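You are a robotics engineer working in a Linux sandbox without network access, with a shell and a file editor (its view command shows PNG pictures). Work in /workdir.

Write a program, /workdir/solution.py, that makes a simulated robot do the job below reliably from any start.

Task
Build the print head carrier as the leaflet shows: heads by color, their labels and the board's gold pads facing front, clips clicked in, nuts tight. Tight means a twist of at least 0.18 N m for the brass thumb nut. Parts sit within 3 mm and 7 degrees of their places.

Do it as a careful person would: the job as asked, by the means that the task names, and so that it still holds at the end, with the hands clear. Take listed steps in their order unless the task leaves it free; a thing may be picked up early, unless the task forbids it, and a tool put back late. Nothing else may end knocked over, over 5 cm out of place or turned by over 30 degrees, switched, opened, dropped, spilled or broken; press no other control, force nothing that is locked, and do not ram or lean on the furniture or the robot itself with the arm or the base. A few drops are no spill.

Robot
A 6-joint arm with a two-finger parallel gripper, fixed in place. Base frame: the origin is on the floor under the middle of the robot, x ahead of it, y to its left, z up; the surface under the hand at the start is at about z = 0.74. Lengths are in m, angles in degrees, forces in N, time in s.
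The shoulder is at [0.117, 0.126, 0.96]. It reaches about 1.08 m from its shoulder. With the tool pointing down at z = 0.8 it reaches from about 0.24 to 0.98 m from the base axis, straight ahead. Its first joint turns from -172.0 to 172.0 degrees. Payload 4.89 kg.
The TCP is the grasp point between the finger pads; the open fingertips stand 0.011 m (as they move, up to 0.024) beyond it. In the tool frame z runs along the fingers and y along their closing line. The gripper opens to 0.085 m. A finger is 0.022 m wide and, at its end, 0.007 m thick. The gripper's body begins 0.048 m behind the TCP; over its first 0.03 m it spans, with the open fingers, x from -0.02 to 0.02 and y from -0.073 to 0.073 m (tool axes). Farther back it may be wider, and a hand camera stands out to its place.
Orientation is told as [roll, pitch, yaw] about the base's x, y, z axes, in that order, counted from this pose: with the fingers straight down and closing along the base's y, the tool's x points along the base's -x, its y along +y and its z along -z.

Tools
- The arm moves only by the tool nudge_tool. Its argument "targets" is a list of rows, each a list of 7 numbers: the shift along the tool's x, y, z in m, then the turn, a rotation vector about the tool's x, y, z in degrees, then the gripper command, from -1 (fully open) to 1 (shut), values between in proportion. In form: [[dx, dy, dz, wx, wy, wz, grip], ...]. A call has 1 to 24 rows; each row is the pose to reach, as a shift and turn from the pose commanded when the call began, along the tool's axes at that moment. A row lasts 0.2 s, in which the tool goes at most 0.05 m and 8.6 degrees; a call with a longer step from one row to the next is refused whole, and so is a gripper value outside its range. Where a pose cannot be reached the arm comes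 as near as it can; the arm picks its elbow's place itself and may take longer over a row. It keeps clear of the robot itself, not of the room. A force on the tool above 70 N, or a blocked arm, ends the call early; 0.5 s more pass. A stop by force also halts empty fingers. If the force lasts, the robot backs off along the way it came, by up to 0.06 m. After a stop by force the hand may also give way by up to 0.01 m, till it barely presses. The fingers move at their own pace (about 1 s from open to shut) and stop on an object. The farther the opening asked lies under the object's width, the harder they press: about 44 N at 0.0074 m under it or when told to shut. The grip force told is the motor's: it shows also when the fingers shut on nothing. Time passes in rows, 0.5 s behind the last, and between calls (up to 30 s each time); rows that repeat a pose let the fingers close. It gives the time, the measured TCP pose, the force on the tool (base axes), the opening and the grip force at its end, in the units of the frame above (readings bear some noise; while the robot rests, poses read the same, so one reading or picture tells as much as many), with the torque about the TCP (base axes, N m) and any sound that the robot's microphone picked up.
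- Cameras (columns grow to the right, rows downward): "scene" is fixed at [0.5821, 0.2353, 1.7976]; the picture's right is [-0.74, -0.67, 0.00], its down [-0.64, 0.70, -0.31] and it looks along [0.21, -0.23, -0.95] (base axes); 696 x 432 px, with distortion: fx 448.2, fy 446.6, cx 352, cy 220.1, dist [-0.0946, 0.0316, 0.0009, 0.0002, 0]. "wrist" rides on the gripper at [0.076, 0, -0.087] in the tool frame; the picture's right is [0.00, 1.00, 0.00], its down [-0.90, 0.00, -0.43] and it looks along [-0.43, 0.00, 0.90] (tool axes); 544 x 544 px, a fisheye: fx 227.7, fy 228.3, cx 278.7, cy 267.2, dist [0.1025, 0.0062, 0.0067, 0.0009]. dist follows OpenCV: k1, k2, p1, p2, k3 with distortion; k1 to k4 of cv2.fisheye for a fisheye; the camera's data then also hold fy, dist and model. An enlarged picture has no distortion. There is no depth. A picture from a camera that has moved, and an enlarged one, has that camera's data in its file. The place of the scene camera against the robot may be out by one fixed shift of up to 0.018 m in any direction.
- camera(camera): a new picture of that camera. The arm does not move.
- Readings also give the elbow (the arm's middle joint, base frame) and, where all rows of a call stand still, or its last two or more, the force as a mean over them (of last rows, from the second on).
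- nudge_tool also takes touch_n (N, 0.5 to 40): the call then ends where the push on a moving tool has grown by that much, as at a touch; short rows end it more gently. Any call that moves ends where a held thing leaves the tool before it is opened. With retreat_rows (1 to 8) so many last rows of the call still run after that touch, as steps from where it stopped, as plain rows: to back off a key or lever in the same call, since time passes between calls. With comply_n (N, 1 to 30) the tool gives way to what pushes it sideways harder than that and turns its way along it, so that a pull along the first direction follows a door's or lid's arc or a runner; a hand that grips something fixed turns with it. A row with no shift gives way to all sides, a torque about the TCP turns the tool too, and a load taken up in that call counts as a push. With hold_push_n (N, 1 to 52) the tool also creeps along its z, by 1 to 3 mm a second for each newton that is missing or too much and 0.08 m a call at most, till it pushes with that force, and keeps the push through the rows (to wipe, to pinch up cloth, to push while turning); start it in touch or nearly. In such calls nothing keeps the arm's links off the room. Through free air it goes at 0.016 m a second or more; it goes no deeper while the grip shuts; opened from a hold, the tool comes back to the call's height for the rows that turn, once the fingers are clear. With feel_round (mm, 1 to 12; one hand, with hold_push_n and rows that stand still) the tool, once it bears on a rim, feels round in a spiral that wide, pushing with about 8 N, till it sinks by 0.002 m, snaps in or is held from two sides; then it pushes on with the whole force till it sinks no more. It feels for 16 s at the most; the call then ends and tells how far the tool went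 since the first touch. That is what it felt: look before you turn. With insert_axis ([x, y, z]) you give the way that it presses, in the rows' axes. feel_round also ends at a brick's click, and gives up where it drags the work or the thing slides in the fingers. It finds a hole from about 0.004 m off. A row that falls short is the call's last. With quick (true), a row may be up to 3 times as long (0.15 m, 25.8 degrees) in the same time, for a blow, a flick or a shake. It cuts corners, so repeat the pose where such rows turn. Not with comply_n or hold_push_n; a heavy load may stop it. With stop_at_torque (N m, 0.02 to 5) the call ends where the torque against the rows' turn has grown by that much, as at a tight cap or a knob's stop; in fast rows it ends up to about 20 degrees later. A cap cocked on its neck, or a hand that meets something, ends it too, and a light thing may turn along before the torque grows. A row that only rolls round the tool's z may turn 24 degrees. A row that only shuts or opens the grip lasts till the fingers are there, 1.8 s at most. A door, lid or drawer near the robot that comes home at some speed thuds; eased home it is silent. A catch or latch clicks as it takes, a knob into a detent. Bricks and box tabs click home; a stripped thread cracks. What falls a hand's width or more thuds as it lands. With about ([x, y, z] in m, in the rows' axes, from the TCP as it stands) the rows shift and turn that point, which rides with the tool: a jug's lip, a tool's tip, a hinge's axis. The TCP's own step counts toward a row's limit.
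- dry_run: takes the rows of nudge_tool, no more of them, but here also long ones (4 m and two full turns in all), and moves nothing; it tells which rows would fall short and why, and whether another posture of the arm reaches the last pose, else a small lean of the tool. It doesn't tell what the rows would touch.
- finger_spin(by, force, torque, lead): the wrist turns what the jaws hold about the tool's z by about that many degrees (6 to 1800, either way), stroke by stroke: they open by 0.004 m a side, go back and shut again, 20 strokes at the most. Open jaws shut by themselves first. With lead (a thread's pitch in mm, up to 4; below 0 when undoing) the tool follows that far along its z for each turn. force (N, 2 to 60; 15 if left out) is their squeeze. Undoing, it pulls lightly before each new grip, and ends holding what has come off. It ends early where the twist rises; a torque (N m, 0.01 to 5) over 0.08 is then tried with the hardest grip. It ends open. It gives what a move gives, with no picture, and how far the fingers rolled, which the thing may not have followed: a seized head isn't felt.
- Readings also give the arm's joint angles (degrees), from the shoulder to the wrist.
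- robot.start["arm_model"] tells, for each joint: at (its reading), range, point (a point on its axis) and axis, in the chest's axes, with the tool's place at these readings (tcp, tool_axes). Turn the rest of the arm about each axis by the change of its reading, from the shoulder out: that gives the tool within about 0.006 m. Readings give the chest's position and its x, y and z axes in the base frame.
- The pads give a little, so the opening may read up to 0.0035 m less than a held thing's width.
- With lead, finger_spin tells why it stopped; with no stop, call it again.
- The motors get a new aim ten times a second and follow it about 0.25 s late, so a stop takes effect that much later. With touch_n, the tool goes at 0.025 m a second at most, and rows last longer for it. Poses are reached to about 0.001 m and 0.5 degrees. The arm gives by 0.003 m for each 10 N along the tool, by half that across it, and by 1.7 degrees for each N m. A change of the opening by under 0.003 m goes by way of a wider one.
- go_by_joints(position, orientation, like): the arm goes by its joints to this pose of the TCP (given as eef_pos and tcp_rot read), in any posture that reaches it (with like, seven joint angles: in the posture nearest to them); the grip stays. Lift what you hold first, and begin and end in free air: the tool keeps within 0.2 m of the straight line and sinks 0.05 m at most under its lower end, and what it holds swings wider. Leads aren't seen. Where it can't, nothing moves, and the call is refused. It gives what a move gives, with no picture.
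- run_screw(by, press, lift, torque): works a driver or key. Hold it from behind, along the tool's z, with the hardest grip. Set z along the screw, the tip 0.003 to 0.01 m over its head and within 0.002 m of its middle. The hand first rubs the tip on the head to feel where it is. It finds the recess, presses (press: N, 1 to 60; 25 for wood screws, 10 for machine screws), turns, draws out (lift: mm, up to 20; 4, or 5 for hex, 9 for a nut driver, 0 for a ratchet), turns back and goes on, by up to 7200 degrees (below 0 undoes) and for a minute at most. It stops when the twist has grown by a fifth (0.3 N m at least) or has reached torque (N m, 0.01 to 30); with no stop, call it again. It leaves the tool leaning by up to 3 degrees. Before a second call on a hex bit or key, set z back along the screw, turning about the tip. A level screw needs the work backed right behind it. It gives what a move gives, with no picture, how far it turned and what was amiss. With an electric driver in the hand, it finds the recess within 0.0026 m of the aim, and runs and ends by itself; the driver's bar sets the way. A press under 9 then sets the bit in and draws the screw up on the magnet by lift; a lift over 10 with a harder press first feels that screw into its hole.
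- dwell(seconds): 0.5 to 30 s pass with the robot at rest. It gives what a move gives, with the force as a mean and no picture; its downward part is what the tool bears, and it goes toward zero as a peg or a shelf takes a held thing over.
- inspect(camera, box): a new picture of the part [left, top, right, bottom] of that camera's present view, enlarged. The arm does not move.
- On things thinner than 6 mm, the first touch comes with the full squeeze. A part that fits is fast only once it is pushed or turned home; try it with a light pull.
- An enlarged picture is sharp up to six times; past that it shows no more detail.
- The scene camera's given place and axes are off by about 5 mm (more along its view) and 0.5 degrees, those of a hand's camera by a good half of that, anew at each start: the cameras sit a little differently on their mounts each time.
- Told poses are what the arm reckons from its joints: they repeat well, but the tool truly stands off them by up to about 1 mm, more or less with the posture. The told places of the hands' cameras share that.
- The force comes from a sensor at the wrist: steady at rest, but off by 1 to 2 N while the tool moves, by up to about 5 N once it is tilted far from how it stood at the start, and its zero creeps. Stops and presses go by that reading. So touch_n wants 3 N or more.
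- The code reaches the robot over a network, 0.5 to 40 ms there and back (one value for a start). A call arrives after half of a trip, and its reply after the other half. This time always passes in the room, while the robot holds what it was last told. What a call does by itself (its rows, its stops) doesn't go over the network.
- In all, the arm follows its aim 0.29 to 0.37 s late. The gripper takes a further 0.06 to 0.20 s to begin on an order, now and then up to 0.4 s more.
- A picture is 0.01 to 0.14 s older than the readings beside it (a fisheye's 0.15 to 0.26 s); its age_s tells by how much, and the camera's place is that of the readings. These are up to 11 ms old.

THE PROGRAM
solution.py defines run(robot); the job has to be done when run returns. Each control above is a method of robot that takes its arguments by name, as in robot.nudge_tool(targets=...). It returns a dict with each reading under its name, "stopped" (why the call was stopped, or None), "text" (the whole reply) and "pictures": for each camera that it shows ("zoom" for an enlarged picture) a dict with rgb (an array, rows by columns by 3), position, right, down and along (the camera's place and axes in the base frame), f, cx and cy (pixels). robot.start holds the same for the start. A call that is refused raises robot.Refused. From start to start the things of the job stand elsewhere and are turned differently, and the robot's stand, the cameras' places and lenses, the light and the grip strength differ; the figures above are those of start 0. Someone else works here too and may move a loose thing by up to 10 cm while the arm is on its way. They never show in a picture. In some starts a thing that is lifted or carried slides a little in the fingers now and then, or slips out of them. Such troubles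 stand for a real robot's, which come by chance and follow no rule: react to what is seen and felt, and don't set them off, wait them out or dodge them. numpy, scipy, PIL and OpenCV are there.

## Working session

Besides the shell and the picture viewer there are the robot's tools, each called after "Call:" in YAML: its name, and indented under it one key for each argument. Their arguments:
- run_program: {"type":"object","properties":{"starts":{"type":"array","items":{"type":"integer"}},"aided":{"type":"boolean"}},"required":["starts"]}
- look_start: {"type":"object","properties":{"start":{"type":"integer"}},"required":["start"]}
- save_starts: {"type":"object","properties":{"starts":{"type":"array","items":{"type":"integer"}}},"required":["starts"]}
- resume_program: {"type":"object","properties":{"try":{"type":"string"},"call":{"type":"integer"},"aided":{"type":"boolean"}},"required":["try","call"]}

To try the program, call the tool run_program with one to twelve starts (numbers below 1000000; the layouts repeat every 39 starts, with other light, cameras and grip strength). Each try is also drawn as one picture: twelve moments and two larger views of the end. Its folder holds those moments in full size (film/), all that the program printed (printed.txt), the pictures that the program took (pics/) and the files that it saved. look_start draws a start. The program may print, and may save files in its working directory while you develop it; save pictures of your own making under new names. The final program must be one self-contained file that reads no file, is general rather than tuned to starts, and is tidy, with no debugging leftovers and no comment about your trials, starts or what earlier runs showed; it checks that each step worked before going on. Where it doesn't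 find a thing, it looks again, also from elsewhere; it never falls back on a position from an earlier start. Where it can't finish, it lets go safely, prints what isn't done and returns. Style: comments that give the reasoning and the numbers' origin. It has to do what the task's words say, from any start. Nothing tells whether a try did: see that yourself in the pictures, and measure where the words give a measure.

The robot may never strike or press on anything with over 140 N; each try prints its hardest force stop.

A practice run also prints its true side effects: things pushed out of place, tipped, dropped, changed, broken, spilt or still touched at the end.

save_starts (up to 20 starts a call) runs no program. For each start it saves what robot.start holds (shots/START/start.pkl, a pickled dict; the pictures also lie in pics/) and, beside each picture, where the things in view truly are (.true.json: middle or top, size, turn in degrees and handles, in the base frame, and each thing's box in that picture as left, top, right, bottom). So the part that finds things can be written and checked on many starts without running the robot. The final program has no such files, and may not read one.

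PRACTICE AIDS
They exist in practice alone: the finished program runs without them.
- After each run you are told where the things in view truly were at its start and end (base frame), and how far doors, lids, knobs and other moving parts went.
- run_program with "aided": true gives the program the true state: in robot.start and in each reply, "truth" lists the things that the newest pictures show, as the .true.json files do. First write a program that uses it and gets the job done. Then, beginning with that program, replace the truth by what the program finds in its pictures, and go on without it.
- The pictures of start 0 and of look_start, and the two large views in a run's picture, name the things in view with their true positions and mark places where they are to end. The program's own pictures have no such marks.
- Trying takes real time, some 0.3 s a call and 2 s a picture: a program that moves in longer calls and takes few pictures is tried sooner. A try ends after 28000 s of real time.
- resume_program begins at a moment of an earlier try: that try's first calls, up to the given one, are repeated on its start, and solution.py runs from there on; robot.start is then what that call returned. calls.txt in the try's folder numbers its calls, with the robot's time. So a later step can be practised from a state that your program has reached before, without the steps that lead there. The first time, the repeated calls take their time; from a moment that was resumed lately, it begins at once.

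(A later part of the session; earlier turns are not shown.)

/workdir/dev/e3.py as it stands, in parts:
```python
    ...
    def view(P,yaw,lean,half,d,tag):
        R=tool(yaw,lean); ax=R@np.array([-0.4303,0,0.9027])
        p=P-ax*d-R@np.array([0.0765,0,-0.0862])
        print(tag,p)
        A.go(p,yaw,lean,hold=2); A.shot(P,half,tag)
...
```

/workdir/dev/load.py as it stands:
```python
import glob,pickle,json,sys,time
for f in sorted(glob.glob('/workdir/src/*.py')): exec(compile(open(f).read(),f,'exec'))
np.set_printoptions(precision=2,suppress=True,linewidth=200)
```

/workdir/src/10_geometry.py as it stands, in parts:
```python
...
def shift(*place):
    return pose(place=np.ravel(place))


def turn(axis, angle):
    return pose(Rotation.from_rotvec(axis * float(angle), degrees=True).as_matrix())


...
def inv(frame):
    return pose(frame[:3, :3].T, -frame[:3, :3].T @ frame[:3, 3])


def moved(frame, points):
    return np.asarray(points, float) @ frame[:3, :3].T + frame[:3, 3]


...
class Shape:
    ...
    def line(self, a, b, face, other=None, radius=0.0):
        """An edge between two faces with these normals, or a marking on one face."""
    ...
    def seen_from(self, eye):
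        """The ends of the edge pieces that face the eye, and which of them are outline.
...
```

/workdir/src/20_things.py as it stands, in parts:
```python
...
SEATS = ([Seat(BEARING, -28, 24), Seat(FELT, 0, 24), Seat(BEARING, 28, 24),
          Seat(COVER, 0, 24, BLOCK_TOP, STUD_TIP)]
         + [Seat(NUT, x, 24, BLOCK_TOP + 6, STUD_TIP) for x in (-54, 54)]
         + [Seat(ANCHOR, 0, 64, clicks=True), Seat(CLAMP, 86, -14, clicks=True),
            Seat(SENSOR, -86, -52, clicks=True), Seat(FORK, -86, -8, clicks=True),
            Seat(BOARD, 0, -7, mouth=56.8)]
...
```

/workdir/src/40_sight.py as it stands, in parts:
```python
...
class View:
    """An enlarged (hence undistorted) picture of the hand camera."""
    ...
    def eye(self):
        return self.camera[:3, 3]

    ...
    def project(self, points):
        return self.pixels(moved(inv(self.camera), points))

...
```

Call:
run_program:
  starts: [1,2,3,4,5,6,7,10,11,12,13,14]
  aided: true

```text
start 1: the program ran to its end; ended at 44 s after 32 calls; force stops 0; side effects: none; picture: runs/009_start1/film.png
truly, at the start (base frame, m): rod bearing middle [0.661, 0.113, 0.75], turned -130.0 degrees; rod bearing middle [0.617, 0.119, 0.75], turned -171.0 degrees; oil felt middle [0.782, 0.528, 0.75], turned -118.0 degrees; bearing cover middle [0.635, 0.314, 0.749], turned -161.0 degrees; contact board middle [0.833, 0.337, 0.769], turned -66.0 degrees; brass thumb nut middle [0.732, 0.408, 0.748], turned -81.0 degrees; brass thumb nut middle [0.891, 0.512, 0.748], turned -118.0 degrees; encoder fork middle [0.968, -0.228, 0.753], turned -107.0 degrees; line sensor middle [0.703, 0.09, 0.754], turned 135.0 degrees; cable clamp middle [0.57, 0.103, 0.752], turned -173.0 degrees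; belt anchor middle [0.716, -0.302, 0.751], turned 60.0 degrees; black print head middle [0.849, -0.107, 0.772], turned -66.0 degrees; cyan print head middle [0.701, -0.076, 0.772], turned 99.0 degrees; magenta print head middle [0.799, -0.167, 0.772], turned -132.0 degrees; yellow print head middle [0.676, -0.192, 0.772], turned -131.0 degrees; latch bar middle [0.882, -0.049, 0.747], turned -174.0 degrees
truly, at the end (base frame, m): rod bearing middle [0.661, 0.113, 0.75], turned -130.0 degrees; rod bearing middle [0.617, 0.119, 0.75], turned -171.0 degrees; oil felt middle [0.782, 0.528, 0.75], turned -118.0 degrees; bearing cover middle [0.635, 0.314, 0.749], turned -161.0 degrees; contact board middle [0.833, 0.337, 0.769], turned -66.0 degrees; brass thumb nut middle [0.732, 0.408, 0.748], turned -81.0 degrees; brass thumb nut middle [0.891, 0.512, 0.748], turned -118.0 degrees; encoder fork middle [0.968, -0.228, 0.753], turned -107.0 degrees; line sensor middle [0.703, 0.09, 0.754], turned 135.0 degrees; cable clamp middle [0.57, 0.103, 0.752], turned -173.0 degrees; belt anchor middle [0.716, -0.302, 0.751], turned 60.0 degrees; black print head middle [0.849, -0.107, 0.772], turned -66.0 degrees; cyan print head middle [0.701, -0.076, 0.772], turned 99.0 degrees; magenta print head middle [0.799, -0.167, 0.772], turned -132.0 degrees; yellow print head middle [0.676, -0.192, 0.772], turned -131.0 degrees; latch bar middle [0.882, -0.049, 0.747], turned -174.0 degrees
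carrier 0.9554150278975324 [808.13 115.66 740.  ] -90.10321423252822
[808.95 115.42] -89.4192654037413 [-1.82 -1.23  1.89  0.19  0.37 -0.68] 0.8682607014973959 0.25242471232729835
[808.94 115.44] -89.04897573879241 [-2.27 -1.07  1.76  0.21  0.48 -1.02] 0.8590753889290883 0.23299074798964617

start 2: the program ran to its end; ended at 46 s after 32 calls; force stops 0; side effects: none; picture: runs/009_start2/film.png
truly, at the start (base frame, m): rod bearing middle [0.959, -0.084, 0.75], turned -17.0 degrees; rod bearing middle [0.97, 0.304, 0.75], turned 44.0 degrees; oil felt middle [0.936, 0.367, 0.75], turned -120.0 degrees; bearing cover middle [0.589, 0.345, 0.749], turned 113.0 degrees; contact board middle [0.853, 0.283, 0.769], turned -90.0 degrees; brass thumb nut middle [0.85, 0.401, 0.748], turned -53.0 degrees; brass thumb nut middle [0.788, 0.433, 0.748], turned -74.0 degrees; encoder fork middle [0.677, -0.076, 0.753], turned -139.0 degrees; line sensor middle [0.75, -0.367, 0.754], turned 105.0 degrees; cable clamp middle [0.916, -0.076, 0.752], turned 118.0 degrees; belt anchor middle [0.607, -0.164, 0.751], turned 140.0 degrees; black print head middle [0.738, -0.103, 0.772], turned -80.0 degrees; cyan print head middle [0.769, -0.197, 0.772], turned -68.0 degrees; magenta print head middle [0.849, -0.129, 0.772], turned 96.0 degrees; yellow print head middle [0.749, -0.259, 0.772], turned -88.0 degrees; latch bar middle [0.634, 0.124, 0.747], turned -152.0 degrees
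truly, at the end (base frame, m): rod bearing middle [0.959, -0.084, 0.75], turned -17.0 degrees; rod bearing middle [0.97, 0.304, 0.75], turned 44.0 degrees; oil felt middle [0.936, 0.367, 0.75], turned -120.0 degrees; bearing cover middle [0.589, 0.345, 0.749], turned 113.0 degrees; contact board middle [0.853, 0.283, 0.769], turned -90.0 degrees; brass thumb nut middle [0.85, 0.401, 0.748], turned -53.0 degrees; brass thumb nut middle [0.788, 0.433, 0.748], turned -74.0 degrees; encoder fork middle [0.677, -0.076, 0.753], turned -139.0 degrees; line sensor middle [0.75, -0.367, 0.754], turned 105.0 degrees; cable clamp middle [0.916, -0.076, 0.752], turned 118.0 degrees; belt anchor middle [0.607, -0.164, 0.751], turned 140.0 degrees; black print head middle [0.738, -0.103, 0.772], turned -80.0 degrees; cyan print head middle [0.769, -0.197, 0.772], turned -68.0 degrees; magenta print head middle [0.849, -0.129, 0.772], turned 96.0 degrees; yellow print head middle [0.749, -0.259, 0.772], turned -88.0 degrees; latch bar middle [0.634, 0.124, 0.747], turned -152.0 degrees
carrier 0.9062075202847705 [808.97  64.76 740.  ] -89.96814529835652
[809.83  64.74] -89.88008245257564 [ 0.5  -2.21  2.93  0.09 -0.04 -0.15] 0.8838371209734696 0.2616390977470546
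[809.8   64.78] -89.83519258652491 [ 0.4  -1.75  2.86  0.2  -0.02 -0.19] 0.8685975708713422 0.14828601031500516

start 3: the program ran to its end; ended at 45 s after 32 calls; force stops 0; side effects: none; picture: runs/009_start3/film.png
truly, at the start (base frame, m): rod bearing middle [0.839, 0.35, 0.75], turned -31.0 degrees; rod bearing middle [0.919, 0.428, 0.75], turned -66.0 degrees; oil felt middle [0.702, 0.088, 0.75], turned -159.0 degrees; bearing cover middle [0.642, 0.231, 0.749], turned -93.0 degrees; contact board middle [0.839, 0.229, 0.769], turned -91.0 degrees; brass thumb nut middle [0.698, 0.365, 0.748], turned -88.0 degrees; brass thumb nut middle [0.773, 0.247, 0.748], turned 150.0 degrees; encoder fork middle [0.751, 0.163, 0.753], turned -121.0 degrees; line sensor middle [0.733, -0.128, 0.754], turned 156.0 degrees; cable clamp middle [0.808, -0.385, 0.752], turned 99.0 degrees; belt anchor middle [0.894, -0.266, 0.751], turned -160.0 degrees; black print head middle [0.644, -0.06, 0.772], turned -108.0 degrees; cyan print head middle [0.678, -0.117, 0.772], turned -80.0 degrees; magenta print head middle [0.74, -0.185, 0.772], turned -99.0 degrees; yellow print head middle [0.711, -0.286, 0.772], turned -82.0 degrees; latch bar middle [0.953, -0.016, 0.747], turned 105.0 degrees
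truly, at the end (base frame, m): rod bearing middle [0.839, 0.35, 0.75], turned -31.0 degrees; rod bearing middle [0.919, 0.428, 0.75], turned -66.0 degrees; oil felt middle [0.702, 0.088, 0.75], turned -159.0 degrees; bearing cover middle [0.642, 0.231, 0.749], turned -93.0 degrees; contact board middle [0.839, 0.229, 0.769], turned -91.0 degrees; brass thumb nut middle [0.698, 0.365, 0.748], turned -88.0 degrees; brass thumb nut middle [0.773, 0.247, 0.748], turned 150.0 degrees; encoder fork middle [0.751, 0.163, 0.753], turned -121.0 degrees; line sensor middle [0.733, -0.128, 0.754], turned 156.0 degrees; cable clamp middle [0.808, -0.385, 0.752], turned 99.0 degrees; belt anchor middle [0.894, -0.266, 0.751], turned -160.0 degrees; black print head middle [0.644, -0.06, 0.772], turned -108.0 degrees; cyan print head middle [0.678, -0.117, 0.772], turned -80.0 degrees; magenta print head middle [0.74, -0.185, 0.772], turned -99.0 degrees; yellow print head middle [0.711, -0.286, 0.772], turned -82.0 degrees; latch bar middle [0.953, -0.016, 0.747], turned 105.0 degrees
carrier 0.912593007877173 [808.85  12.08 740.  ] -90.23165887790128
[809.04  14.35] -90.03420482651039 [ 1.1   0.12 -3.9  -0.21  0.28 -0.17] 0.8201609942929965 0.20835787559311758
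[808.98  14.29] -89.98714735008993 [ 1.03  0.49 -4.04 -0.14  0.3  -0.19] 0.8170106279089095 0.13633414718312883

start 4: the program ran to its end; ended at 45 s after 32 calls; force stops 0; side effects: none; picture: runs/009_start4/film.png
truly, at the start (base frame, m): rod bearing middle [0.625, 0.493, 0.75], turned 110.0 degrees; rod bearing middle [0.741, 0.302, 0.75], turned 127.0 degrees; oil felt middle [0.8, 0.332, 0.75], turned 13.0 degrees; bearing cover middle [0.613, 0.237, 0.749], turned 73.0 degrees; contact board middle [0.909, 0.304, 0.769], turned -75.0 degrees; brass thumb nut middle [0.842, 0.346, 0.748], turned -76.0 degrees; brass thumb nut middle [0.756, 0.486, 0.748], turned -115.0 degrees; encoder fork middle [0.577, 0.079, 0.753], turned -71.0 degrees; line sensor middle [0.813, -0.044, 0.754], turned -15.0 degrees; cable clamp middle [0.699, -0.335, 0.752], turned -93.0 degrees; belt anchor middle [0.952, -0.068, 0.751], turned 134.0 degrees; black print head middle [0.64, 0.036, 0.772], turned -110.0 degrees; cyan print head middle [0.832, -0.099, 0.772], turned -69.0 degrees; magenta print head middle [0.661, -0.166, 0.772], turned -84.0 degrees; yellow print head middle [0.818, -0.23, 0.772], turned 61.0 degrees; latch bar middle [1.023, -0.238, 0.747], turned -162.0 degrees
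truly, at the end (base frame, m): rod bearing middle [0.625, 0.493, 0.75], turned 110.0 degrees; rod bearing middle [0.741, 0.302, 0.75], turned 127.0 degrees; oil felt middle [0.8, 0.332, 0.75], turned 13.0 degrees; bearing cover middle [0.613, 0.237, 0.749], turned 73.0 degrees; contact board middle [0.909, 0.304, 0.769], turned -75.0 degrees; brass thumb nut middle [0.842, 0.346, 0.748], turned -76.0 degrees; brass thumb nut middle [0.756, 0.486, 0.748], turned -115.0 degrees; encoder fork middle [0.577, 0.079, 0.753], turned -71.0 degrees; line sensor middle [0.813, -0.044, 0.754], turned -15.0 degrees; cable clamp middle [0.699, -0.335, 0.752], turned -93.0 degrees; belt anchor middle [0.952, -0.068, 0.751], turned 134.0 degrees; black print head middle [0.64, 0.036, 0.772], turned -110.0 degrees; cyan print head middle [0.832, -0.099, 0.772], turned -69.0 degrees; magenta print head middle [0.661, -0.166, 0.772], turned -84.0 degrees; yellow print head middle [0.818, -0.23, 0.772], turned 61.0 degrees; latch bar middle [1.023, -0.238, 0.747], turned -162.0 degrees
carrier 0.905519263144651 [810.73 117.93 740.  ] -89.83088061205324
[808.7 115.1] -90.3824843533018 [-1.56 -2.47 -3.47 -0.09 -0.16  0.47] 0.8820288753799392 0.2502113199914721
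[808.67 115.12] -90.54563380070718 [-1.3  -1.93 -3.6   0.02 -0.23  0.62] 0.8870949788658815 0.19405269088945296

start 5: the program ran to its end; ended at 47 s after 32 calls; force stops 0; side effects: none; picture: runs/009_start5/film.png
truly, at the start (base frame, m): rod bearing middle [0.552, 0.303, 0.75], turned 7.0 degrees; rod bearing middle [0.469, 0.181, 0.75], turned 2.0 degrees; oil felt middle [0.476, 0.073, 0.75], turned 114.0 degrees; bearing cover middle [0.537, -0.027, 0.749], turned -94.0 degrees; contact board middle [0.821, 0.288, 0.769], turned -54.0 degrees; brass thumb nut middle [0.564, 0.401, 0.748], turned 20.0 degrees; brass thumb nut middle [0.793, 0.407, 0.748], turned -12.0 degrees; encoder fork middle [0.845, -0.104, 0.753], turned -154.0 degrees; line sensor middle [0.745, 0.175, 0.754], turned -47.0 degrees; cable clamp middle [0.784, -0.147, 0.752], turned -160.0 degrees; belt anchor middle [0.818, -0.368, 0.751], turned 14.0 degrees; black print head middle [0.671, -0.155, 0.772], turned -87.0 degrees; cyan print head middle [0.636, -0.205, 0.772], turned -49.0 degrees; magenta print head middle [0.517, -0.213, 0.772], turned -80.0 degrees; yellow print head middle [0.661, -0.279, 0.772], turned -100.0 degrees; latch bar middle [0.593, -0.372, 0.747], turned -130.0 degrees
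truly, at the end (base frame, m): rod bearing middle [0.552, 0.303, 0.75], turned 7.0 degrees; rod bearing middle [0.469, 0.181, 0.75], turned 2.0 degrees; oil felt middle [0.476, 0.073, 0.75], turned 114.0 degrees; bearing cover middle [0.537, -0.027, 0.749], turned -94.0 degrees; contact board middle [0.821, 0.288, 0.769], turned -54.0 degrees; brass thumb nut middle [0.564, 0.401, 0.748], turned 20.0 degrees; brass thumb nut middle [0.793, 0.407, 0.748], turned -12.0 degrees; encoder fork middle [0.845, -0.104, 0.753], turned -154.0 degrees; line sensor middle [0.745, 0.175, 0.754], turned -47.0 degrees; cable clamp middle [0.784, -0.147, 0.752], turned -160.0 degrees; belt anchor middle [0.818, -0.368, 0.751], turned 14.0 degrees; black print head middle [0.671, -0.155, 0.772], turned -87.0 degrees; cyan print head middle [0.636, -0.205, 0.772], turned -49.0 degrees; magenta print head middle [0.517, -0.213, 0.772], turned -80.0 degrees; yellow print head middle [0.661, -0.279, 0.772], turned -100.0 degrees; latch bar middle [0.593, -0.372, 0.747], turned -130.0 degrees
carrier 0.756443977355957 [707.34   9.17 740.  ] -90.04764190661007
[707.42  12.15] -84.8105813826327 [-7.66  0.49 -2.72 -0.21  2.5  -4.55] 0.5955584699457342 1.3596501311029523
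[707.4   12.39] -84.88189306708229 [-7.64  0.22 -2.7  -0.26  2.5  -4.47] 0.3006831484291175 0.1565072418917874

start 6: the program ran to its end; ended at 45 s after 32 calls; force stops 0; side effects: none; picture: runs/009_start6/film.png
truly, at the start (base frame, m): rod bearing middle [0.759, -0.077, 0.75], turned -151.0 degrees; rod bearing middle [0.911, 0.415, 0.75], turned -4.0 degrees; oil felt middle [0.579, 0.144, 0.75], turned -8.0 degrees; bearing cover middle [0.749, 0.29, 0.749], turned 98.0 degrees; contact board middle [0.905, 0.287, 0.769], turned -84.0 degrees; brass thumb nut middle [0.667, 0.432, 0.748], turned -104.0 degrees; brass thumb nut middle [0.754, 0.423, 0.748], turned -60.0 degrees; encoder fork middle [0.935, -0.298, 0.753], turned -150.0 degrees; line sensor middle [0.718, -0.286, 0.754], turned 143.0 degrees; cable clamp middle [0.539, 0.064, 0.752], turned -150.0 degrees; belt anchor middle [0.509, -0.11, 0.751], turned -160.0 degrees; black print head middle [0.775, -0.152, 0.772], turned -92.0 degrees; cyan print head middle [0.679, -0.157, 0.772], turned -85.0 degrees; magenta print head middle [0.792, -0.232, 0.772], turned -74.0 degrees; yellow print head middle [0.694, -0.219, 0.772], turned 156.0 degrees; latch bar middle [0.712, -0.37, 0.747], turned -51.0 degrees
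truly, at the end (base frame, m): rod bearing middle [0.759, -0.077, 0.75], turned -151.0 degrees; rod bearing middle [0.911, 0.415, 0.75], turned -4.0 degrees; oil felt middle [0.579, 0.144, 0.75], turned -8.0 degrees; bearing cover middle [0.749, 0.29, 0.749], turned 98.0 degrees; contact board middle [0.905, 0.287, 0.769], turned -84.0 degrees; brass thumb nut middle [0.667, 0.432, 0.748], turned -104.0 degrees; brass thumb nut middle [0.754, 0.423, 0.748], turned -60.0 degrees; encoder fork middle [0.935, -0.298, 0.753], turned -150.0 degrees; line sensor middle [0.718, -0.286, 0.754], turned 143.0 degrees; cable clamp middle [0.539, 0.064, 0.752], turned -150.0 degrees; belt anchor middle [0.509, -0.11, 0.751], turned -160.0 degrees; black print head middle [0.775, -0.152, 0.772], turned -92.0 degrees; cyan print head middle [0.679, -0.157, 0.772], turned -85.0 degrees; magenta print head middle [0.792, -0.232, 0.772], turned -74.0 degrees; yellow print head middle [0.694, -0.219, 0.772], turned 156.0 degrees; latch bar middle [0.712, -0.37, 0.747], turned -51.0 degrees
carrier 0.8949058346632051 [756.54  62.58 740.  ] -90.22106591708261
[758.96  65.3 ] -90.02495536881933 [ 2.14  2.03 -0.47  0.    0.1  -0.26] 0.8324978650906385 0.17624174232233183
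[758.9   65.31] -89.8762709115725 [ 2.03  2.04 -0.66 -0.01  0.13 -0.35] 0.8505272089048873 0.18164160745773658

start 7: the program ran to its end; ended at 44 s after 32 calls; force stops 0; side effects: none; picture: runs/009_start7/film.png
truly, at the start (base frame, m): rod bearing middle [0.726, 0.364, 0.75], turned -157.0 degrees; rod bearing middle [0.828, 0.11, 0.75], turned -39.0 degrees; oil felt middle [0.585, 0.252, 0.75], turned -139.0 degrees; bearing cover middle [0.681, 0.421, 0.749], turned -1.0 degrees; contact board middle [0.821, 0.408, 0.769], turned -111.0 degrees; brass thumb nut middle [0.739, 0.51, 0.748], turned -101.0 degrees; brass thumb nut middle [0.559, 0.487, 0.748], turned 87.0 degrees; encoder fork middle [0.858, 0.181, 0.753], turned 45.0 degrees; line sensor middle [0.494, -0.18, 0.754], turned 151.0 degrees; cable clamp middle [0.884, -0.109, 0.752], turned 129.0 degrees; belt anchor middle [0.718, 0.012, 0.751], turned -77.0 degrees; black print head middle [0.608, -0.008, 0.772], turned -135.0 degrees; cyan print head middle [0.532, -0.009, 0.772], turned -57.0 degrees; magenta print head middle [0.58, -0.128, 0.772], turned -78.0 degrees; yellow print head middle [0.743, -0.162, 0.772], turned 60.0 degrees; latch bar middle [0.722, -0.054, 0.747], turned -22.0 degrees
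truly, at the end (base frame, m): rod bearing middle [0.726, 0.364, 0.75], turned -157.0 degrees; rod bearing middle [0.828, 0.11, 0.75], turned -39.0 degrees; oil felt middle [0.585, 0.252, 0.75], turned -139.0 degrees; bearing cover middle [0.681, 0.421, 0.749], turned -1.0 degrees; contact board middle [0.821, 0.408, 0.769], turned -111.0 degrees; brass thumb nut middle [0.739, 0.51, 0.748], turned -101.0 degrees; brass thumb nut middle [0.559, 0.487, 0.748], turned 87.0 degrees; encoder fork middle [0.858, 0.181, 0.753], turned 45.0 degrees; line sensor middle [0.494, -0.18, 0.754], turned 151.0 degrees; cable clamp middle [0.884, -0.109, 0.752], turned 129.0 degrees; belt anchor middle [0.718, 0.012, 0.751], turned -77.0 degrees; black print head middle [0.608, -0.008, 0.772], turned -135.0 degrees; cyan print head middle [0.532, -0.009, 0.772], turned -57.0 degrees; magenta print head middle [0.58, -0.128, 0.772], turned -78.0 degrees; yellow print head middle [0.743, -0.162, 0.772], turned 60.0 degrees; latch bar middle [0.722, -0.054, 0.747], turned -22.0 degrees
carrier 0.8579856309314702 [708.1  167.13 740.  ] -89.91484481424489
[708.57 164.46] -89.90961911443267 [-3.41  1.75  0.59  0.17  0.23 -0.07] 0.8559525826234512 0.1865021843811509
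[708.58 164.51] -89.88644178262453 [-3.38  1.85  0.54  0.16  0.23 -0.04] 0.8554202757019927 0.16031298516104506

start 10: the program ran to its end; ended at 44 s after 32 calls; force stops 0; side effects: none; picture: runs/009_start10/film.png
truly, at the start (base frame, m): rod bearing middle [0.604, 0.304, 0.75], turned 70.0 degrees; rod bearing middle [0.618, 0.087, 0.75], turned -84.0 degrees; oil felt middle [0.678, 0.375, 0.75], turned -18.0 degrees; bearing cover middle [0.783, 0.536, 0.749], turned 177.0 degrees; contact board middle [0.848, 0.306, 0.769], turned -117.0 degrees; brass thumb nut middle [0.647, 0.439, 0.748], turned -119.0 degrees; brass thumb nut middle [0.844, 0.484, 0.748], turned -42.0 degrees; encoder fork middle [0.788, -0.046, 0.753], turned -25.0 degrees; line sensor middle [0.737, -0.043, 0.754], turned 16.0 degrees; cable clamp middle [0.719, -0.246, 0.752], turned 106.0 degrees; belt anchor middle [0.773, -0.15, 0.751], turned -104.0 degrees; black print head middle [0.66, 0.023, 0.772], turned -121.0 degrees; cyan print head middle [0.833, -0.135, 0.772], turned 90.0 degrees; magenta print head middle [0.725, -0.1, 0.772], turned -135.0 degrees; yellow print head middle [0.626, -0.251, 0.772], turned -71.0 degrees; latch bar middle [0.868, -0.371, 0.747], turned 56.0 degrees
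truly, at the end (base frame, m): rod bearing middle [0.604, 0.304, 0.75], turned 70.0 degrees; rod bearing middle [0.618, 0.087, 0.75], turned -84.0 degrees; oil felt middle [0.678, 0.375, 0.75], turned -18.0 degrees; bearing cover middle [0.783, 0.536, 0.749], turned 177.0 degrees; contact board middle [0.848, 0.306, 0.769], turned -117.0 degrees; brass thumb nut middle [0.647, 0.439, 0.748], turned -119.0 degrees; brass thumb nut middle [0.844, 0.484, 0.748], turned -42.0 degrees; encoder fork middle [0.788, -0.046, 0.753], turned -25.0 degrees; line sensor middle [0.737, -0.043, 0.754], turned 16.0 degrees; cable clamp middle [0.719, -0.246, 0.752], turned 106.0 degrees; belt anchor middle [0.773, -0.15, 0.751], turned -104.0 degrees; black print head middle [0.66, 0.023, 0.772], turned -121.0 degrees; cyan print head middle [0.833, -0.135, 0.772], turned 90.0 degrees; magenta print head middle [0.725, -0.1, 0.772], turned -135.0 degrees; yellow print head middle [0.626, -0.251, 0.772], turned -71.0 degrees; latch bar middle [0.868, -0.371, 0.747], turned 56.0 degrees
carrier 0.8967359109890242 [810.52 117.18 740.  ] -89.73440666231392
[808.66 116.47] -89.46225669511561 [-3.69  1.92 -4.86  0.25  0.42 -0.17] 0.8516320557336182 0.2010087053370828
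[808.62 116.45] -89.30236596929483 [-3.96  2.36 -4.93  0.34  0.49 -0.3 ] 0.86415798455434 0.14797571736680576

start 11: the program ran to its end; ended at 46 s after 32 calls; force stops 0; side effects: none; picture: runs/009_start11/film.png
truly, at the start (base frame, m): rod bearing middle [0.618, 0.243, 0.75], turned 17.0 degrees; rod bearing middle [0.802, 0.26, 0.75], turned -172.0 degrees; oil felt middle [0.629, 0.496, 0.75], turned 71.0 degrees; bearing cover middle [0.575, 0.161, 0.749], turned 170.0 degrees; contact board middle [0.714, 0.354, 0.769], turned -70.0 degrees; brass thumb nut middle [0.596, 0.363, 0.748], turned -103.0 degrees; brass thumb nut middle [0.81, 0.327, 0.748], turned 65.0 degrees; encoder fork middle [0.646, -0.233, 0.753], turned 44.0 degrees; line sensor middle [0.867, -0.234, 0.754], turned 164.0 degrees; cable clamp middle [0.829, -0.218, 0.752], turned 10.0 degrees; belt anchor middle [0.966, -0.139, 0.751], turned 136.0 degrees; black print head middle [0.625, 0.066, 0.772], turned -91.0 degrees; cyan print head middle [0.655, -0.079, 0.772], turned 51.0 degrees; magenta print head middle [0.786, -0.071, 0.772], turned 62.0 degrees; yellow print head middle [0.744, -0.126, 0.772], turned -69.0 degrees; latch bar middle [0.859, -0.38, 0.747], turned -49.0 degrees
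truly, at the end (base frame, m): rod bearing middle [0.618, 0.243, 0.75], turned 17.0 degrees; rod bearing middle [0.802, 0.26, 0.75], turned -172.0 degrees; oil felt middle [0.629, 0.496, 0.75], turned 71.0 degrees; bearing cover middle [0.575, 0.161, 0.749], turned 170.0 degrees; contact board middle [0.714, 0.354, 0.769], turned -70.0 degrees; brass thumb nut middle [0.596, 0.363, 0.748], turned -103.0 degrees; brass thumb nut middle [0.81, 0.327, 0.748], turned 65.0 degrees; encoder fork middle [0.646, -0.233, 0.753], turned 44.0 degrees; line sensor middle [0.867, -0.234, 0.754], turned 164.0 degrees; cable clamp middle [0.829, -0.218, 0.752], turned 10.0 degrees; belt anchor middle [0.966, -0.139, 0.751], turned 136.0 degrees; black print head middle [0.625, 0.066, 0.772], turned -91.0 degrees; cyan print head middle [0.655, -0.079, 0.772], turned 51.0 degrees; magenta print head middle [0.786, -0.071, 0.772], turned 62.0 degrees; yellow print head middle [0.744, -0.126, 0.772], turned -69.0 degrees; latch bar middle [0.859, -0.38, 0.747], turned -49.0 degrees
carrier 0.8566796238437021 [759.78 115.95 740.  ] -89.95824662016832
[758.65 114.25] -90.01279895700678 [-1.87 -1.49  0.3   0.25 -0.04  0.06] 0.9025351945744005 0.18423490872586099
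[758.66 114.34] -89.93411832936296 [-2.02 -1.07  0.25  0.31 -0.01 -0.02] 0.857911649196268 0.15436286395865081

start 12: the program ran to its end; ended at 47 s after 32 calls; force stops 0; side effects: none; picture: runs/009_start12/film.png
truly, at the start (base frame, m): rod bearing middle [0.641, 0.359, 0.75], turned -118.0 degrees; rod bearing middle [0.692, 0.241, 0.75], turned -154.0 degrees; oil felt middle [0.968, 0.045, 0.75], turned -115.0 degrees; bearing cover middle [0.808, 0.287, 0.749], turned -102.0 degrees; contact board middle [0.954, 0.234, 0.769], turned -55.0 degrees; brass thumb nut middle [0.69, 0.443, 0.748], turned 155.0 degrees; brass thumb nut middle [0.734, 0.35, 0.748], turned -80.0 degrees; encoder fork middle [0.831, -0.163, 0.753], turned -79.0 degrees; line sensor middle [0.785, -0.24, 0.754], turned 138.0 degrees; cable clamp middle [0.96, -0.045, 0.752], turned -101.0 degrees; belt anchor middle [0.865, -0.109, 0.751], turned -154.0 degrees; black print head middle [0.778, -0.117, 0.772], turned 29.0 degrees; cyan print head middle [0.613, -0.11, 0.772], turned 30.0 degrees; magenta print head middle [0.665, -0.178, 0.772], turned -66.0 degrees; yellow print head middle [0.755, -0.298, 0.772], turned -105.0 degrees; latch bar middle [0.885, -0.35, 0.747], turned 131.0 degrees
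truly, at the end (base frame, m): rod bearing middle [0.641, 0.359, 0.75], turned -118.0 degrees; rod bearing middle [0.692, 0.241, 0.75], turned -154.0 degrees; oil felt middle [0.968, 0.045, 0.75], turned -115.0 degrees; bearing cover middle [0.808, 0.287, 0.749], turned -102.0 degrees; contact board middle [0.954, 0.234, 0.769], turned -55.0 degrees; brass thumb nut middle [0.69, 0.443, 0.748], turned 155.0 degrees; brass thumb nut middle [0.734, 0.35, 0.748], turned -80.0 degrees; encoder fork middle [0.831, -0.163, 0.753], turned -79.0 degrees; line sensor middle [0.785, -0.24, 0.754], turned 138.0 degrees; cable clamp middle [0.96, -0.045, 0.752], turned -101.0 degrees; belt anchor middle [0.865, -0.109, 0.751], turned -154.0 degrees; black print head middle [0.778, -0.117, 0.772], turned 29.0 degrees; cyan print head middle [0.613, -0.11, 0.772], turned 30.0 degrees; magenta print head middle [0.665, -0.178, 0.772], turned -66.0 degrees; yellow print head middle [0.755, -0.298, 0.772], turned -105.0 degrees; latch bar middle [0.885, -0.35, 0.747], turned 131.0 degrees
carrier 0.8513447580162001 [812.52  62.35 740.  ] -89.82438021580427
[809.62  64.54] -90.05488262653101 [ 1.31  1.62 -7.15  0.16  0.12  0.25] 0.8106494982489224 0.17465153238328787
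[809.55  64.47] -90.23020238193689 [ 1.56  2.05 -7.34  0.25  0.06  0.43] 0.8191014876936804 0.12924097108273178

start 13: the program ran to its end; ended at 47 s after 32 calls; force stops 0; side effects: none; picture: runs/009_start13/film.png
truly, at the start (base frame, m): rod bearing middle [0.737, 0.172, 0.75], turned -164.0 degrees; rod bearing middle [0.93, 0.424, 0.75], turned 31.0 degrees; oil felt middle [0.717, 0.53, 0.75], turned 128.0 degrees; bearing cover middle [0.744, 0.364, 0.749], turned 80.0 degrees; contact board middle [0.836, 0.359, 0.769], turned -68.0 degrees; brass thumb nut middle [0.712, 0.473, 0.748], turned -117.0 degrees; brass thumb nut middle [0.77, 0.509, 0.748], turned -73.0 degrees; encoder fork middle [0.765, -0.089, 0.753], turned -111.0 degrees; line sensor middle [0.718, -0.232, 0.754], turned -74.0 degrees; cable clamp middle [0.815, -0.061, 0.752], turned -15.0 degrees; belt anchor middle [0.603, -0.084, 0.751], turned -114.0 degrees; black print head middle [0.87, -0.077, 0.772], turned 91.0 degrees; cyan print head middle [0.71, -0.113, 0.772], turned -110.0 degrees; magenta print head middle [0.683, -0.159, 0.772], turned -85.0 degrees; yellow print head middle [0.863, -0.201, 0.772], turned -105.0 degrees; latch bar middle [0.968, -0.094, 0.747], turned 41.0 degrees
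truly, at the end (base frame, m): rod bearing middle [0.737, 0.172, 0.75], turned -164.0 degrees; rod bearing middle [0.93, 0.424, 0.75], turned 31.0 degrees; oil felt middle [0.717, 0.53, 0.75], turned 128.0 degrees; bearing cover middle [0.744, 0.364, 0.749], turned 80.0 degrees; contact board middle [0.836, 0.359, 0.769], turned -68.0 degrees; brass thumb nut middle [0.712, 0.473, 0.748], turned -117.0 degrees; brass thumb nut middle [0.77, 0.509, 0.748], turned -73.0 degrees; encoder fork middle [0.765, -0.089, 0.753], turned -111.0 degrees; line sensor middle [0.718, -0.232, 0.754], turned -74.0 degrees; cable clamp middle [0.815, -0.061, 0.752], turned -15.0 degrees; belt anchor middle [0.603, -0.084, 0.751], turned -114.0 degrees; black print head middle [0.87, -0.077, 0.772], turned 91.0 degrees; cyan print head middle [0.71, -0.113, 0.772], turned -110.0 degrees; magenta print head middle [0.683, -0.159, 0.772], turned -85.0 degrees; yellow print head middle [0.863, -0.201, 0.772], turned -105.0 degrees; latch bar middle [0.968, -0.094, 0.747], turned 41.0 degrees
carrier 0.9534132003784179 [857.66 116.62 740.  ] -90.04035951817374
[860.22 115.09] -89.64253546145375 [ 0.42  0.32  2.3   0.23 -0.22 -0.46] 0.8850759244983432 0.24853810972468568
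[860.19 115.11] -89.41906145379794 [ 0.04  0.65  2.24  0.3  -0.12 -0.65] 0.9216518568923106 0.1722823263891198

start 14: the program ran to its end; ended at 46 s after 32 calls; force stops 0; side effects: none; picture: runs/009_start14/film.png
truly, at the start (base frame, m): rod bearing middle [0.621, 0.458, 0.75], turned 139.0 degrees; rod bearing middle [0.939, 0.174, 0.75], turned 82.0 degrees; oil felt middle [0.885, 0.434, 0.75], turned -156.0 degrees; bearing cover middle [0.951, 0.288, 0.749], turned 91.0 degrees; contact board middle [0.807, 0.399, 0.769], turned -103.0 degrees; brass thumb nut middle [0.835, 0.531, 0.748], turned -81.0 degrees; brass thumb nut middle [0.896, 0.355, 0.748], turned -63.0 degrees; encoder fork middle [0.866, -0.035, 0.753], turned 164.0 degrees; line sensor middle [0.966, 0.137, 0.754], turned -164.0 degrees; cable clamp middle [0.846, -0.082, 0.752], turned -124.0 degrees; belt anchor middle [0.8, -0.323, 0.751], turned 72.0 degrees; black print head middle [0.678, 0.055, 0.772], turned 142.0 degrees; cyan print head middle [0.692, -0.024, 0.772], turned -90.0 degrees; magenta print head middle [0.854, -0.173, 0.772], turned -121.0 degrees; yellow print head middle [0.772, -0.166, 0.772], turned -94.0 degrees; latch bar middle [0.731, -0.224, 0.747], turned 6.0 degrees
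truly, at the end (base frame, m): rod bearing middle [0.621, 0.458, 0.75], turned 139.0 degrees; rod bearing middle [0.939, 0.174, 0.75], turned 82.0 degrees; oil felt middle [0.885, 0.434, 0.75], turned -156.0 degrees; bearing cover middle [0.951, 0.288, 0.749], turned 91.0 degrees; contact board middle [0.807, 0.399, 0.769], turned -103.0 degrees; brass thumb nut middle [0.835, 0.531, 0.748], turned -81.0 degrees; brass thumb nut middle [0.896, 0.355, 0.748], turned -63.0 degrees; encoder fork middle [0.866, -0.035, 0.753], turned 164.0 degrees; line sensor middle [0.966, 0.137, 0.754], turned -164.0 degrees; cable clamp middle [0.846, -0.082, 0.752], turned -124.0 degrees; belt anchor middle [0.8, -0.323, 0.751], turned 72.0 degrees; black print head middle [0.678, 0.055, 0.772], turned 142.0 degrees; cyan print head middle [0.692, -0.024, 0.772], turned -90.0 degrees; magenta print head middle [0.854, -0.173, 0.772], turned -121.0 degrees; yellow print head middle [0.772, -0.166, 0.772], turned -94.0 degrees; latch bar middle [0.731, -0.224, 0.747], turned 6.0 degrees
carrier 0.9410795988859953 [807.84 118.16 740.  ] -89.84726435716765
[808.89 115.67] -89.70594208434089 [-0.98  2.77 -0.6   0.43  0.09 -0.04] 0.8409869955598022 0.2213836428483206
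[808.84 115.64] -89.69083907777228 [-1.    2.93 -0.64  0.47  0.09 -0.04] 0.8556719653179191 0.14343575613286963
```

```bash
cd /workdir; cat > dev/data.py <<'E'
exec(open('dev/load.py').read())
KINDS={s.kind.name:s.kind for s in SEATS}
def mkview(l,E=np.eye(4)):
    t=l['told'];v=View(dict(rgb=l['rgb'],f=l['f'],cx=l['c'][0],cy=l['c'][1],right=t[:3,0],down=t[:3,1],along=t[:3,2],position=t[:3,3]/1000),l['tool'],l.get('opening',85));v.camera=v.told@E;return v
def truth(s):
    th={}
    for c in('scene','wrist'):
        for t in json.load(open(f'shots/{s%39}/pics/000_{c}.true.json'))['things']: th[(t['name'],tuple(t['centre']))]=t
    return [(KINDS[t['name']],shift(t['centre'][0]*1000,t['centre'][1]*1000,t['foot_top_z'][0]*1000)@turn(Z,t['yaw'])) for t in th.values()]
def draw(view,shape,frame,col=(0,255,0),im=None):
    if im is None: im=(255*(view.rgb/255.)**0.7).astype(np.uint8)[...,::-1].copy()
    e,o=shape.seen_from(moved(inv(frame),view.eye))
    for a,b in view.project(moved(frame,e)):
        cv2.line(im,tuple(int(x) for x in np.clip(a,-999,2000)*8),tuple(int(x) for x in np.clip(b,-999,2000)*8),col,1,cv2.LINE_AA,3)
    return im
def sheet(ims,n,size=None,name='dev/m.png'):
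    if size: ims=[cv2.resize(i,(size,size),interpolation=cv2.INTER_AREA) for i in ims]
    ims=list(ims)
    while len(ims)%n: ims.append(ims[0]*0)
    cv2.imwrite(name,np.vstack([np.hstack(ims[k:k+n]) for k in range(0,len(ims),n)]))
E
python3 - <<'E'
exec(open('dev/data.py').read())
ims=[]
for s in (1,2,3,4,6,7,10,11,12,13,14,5):
    D=pickle.load(open(f'runs/009_start{s}/log.pkl','rb'))
    V=[mkview(l,D['E']) for l in D['log'] if l['tag']=='survey']
    ims+= [V[5].rgb[...,::-1]]
    if s==1: first=[v.rgb[...,::-1] for v in V]
sheet(ims,4,400)
sheet(first,5,330,'dev/m0.png')
E
```

```text
(no output)
```

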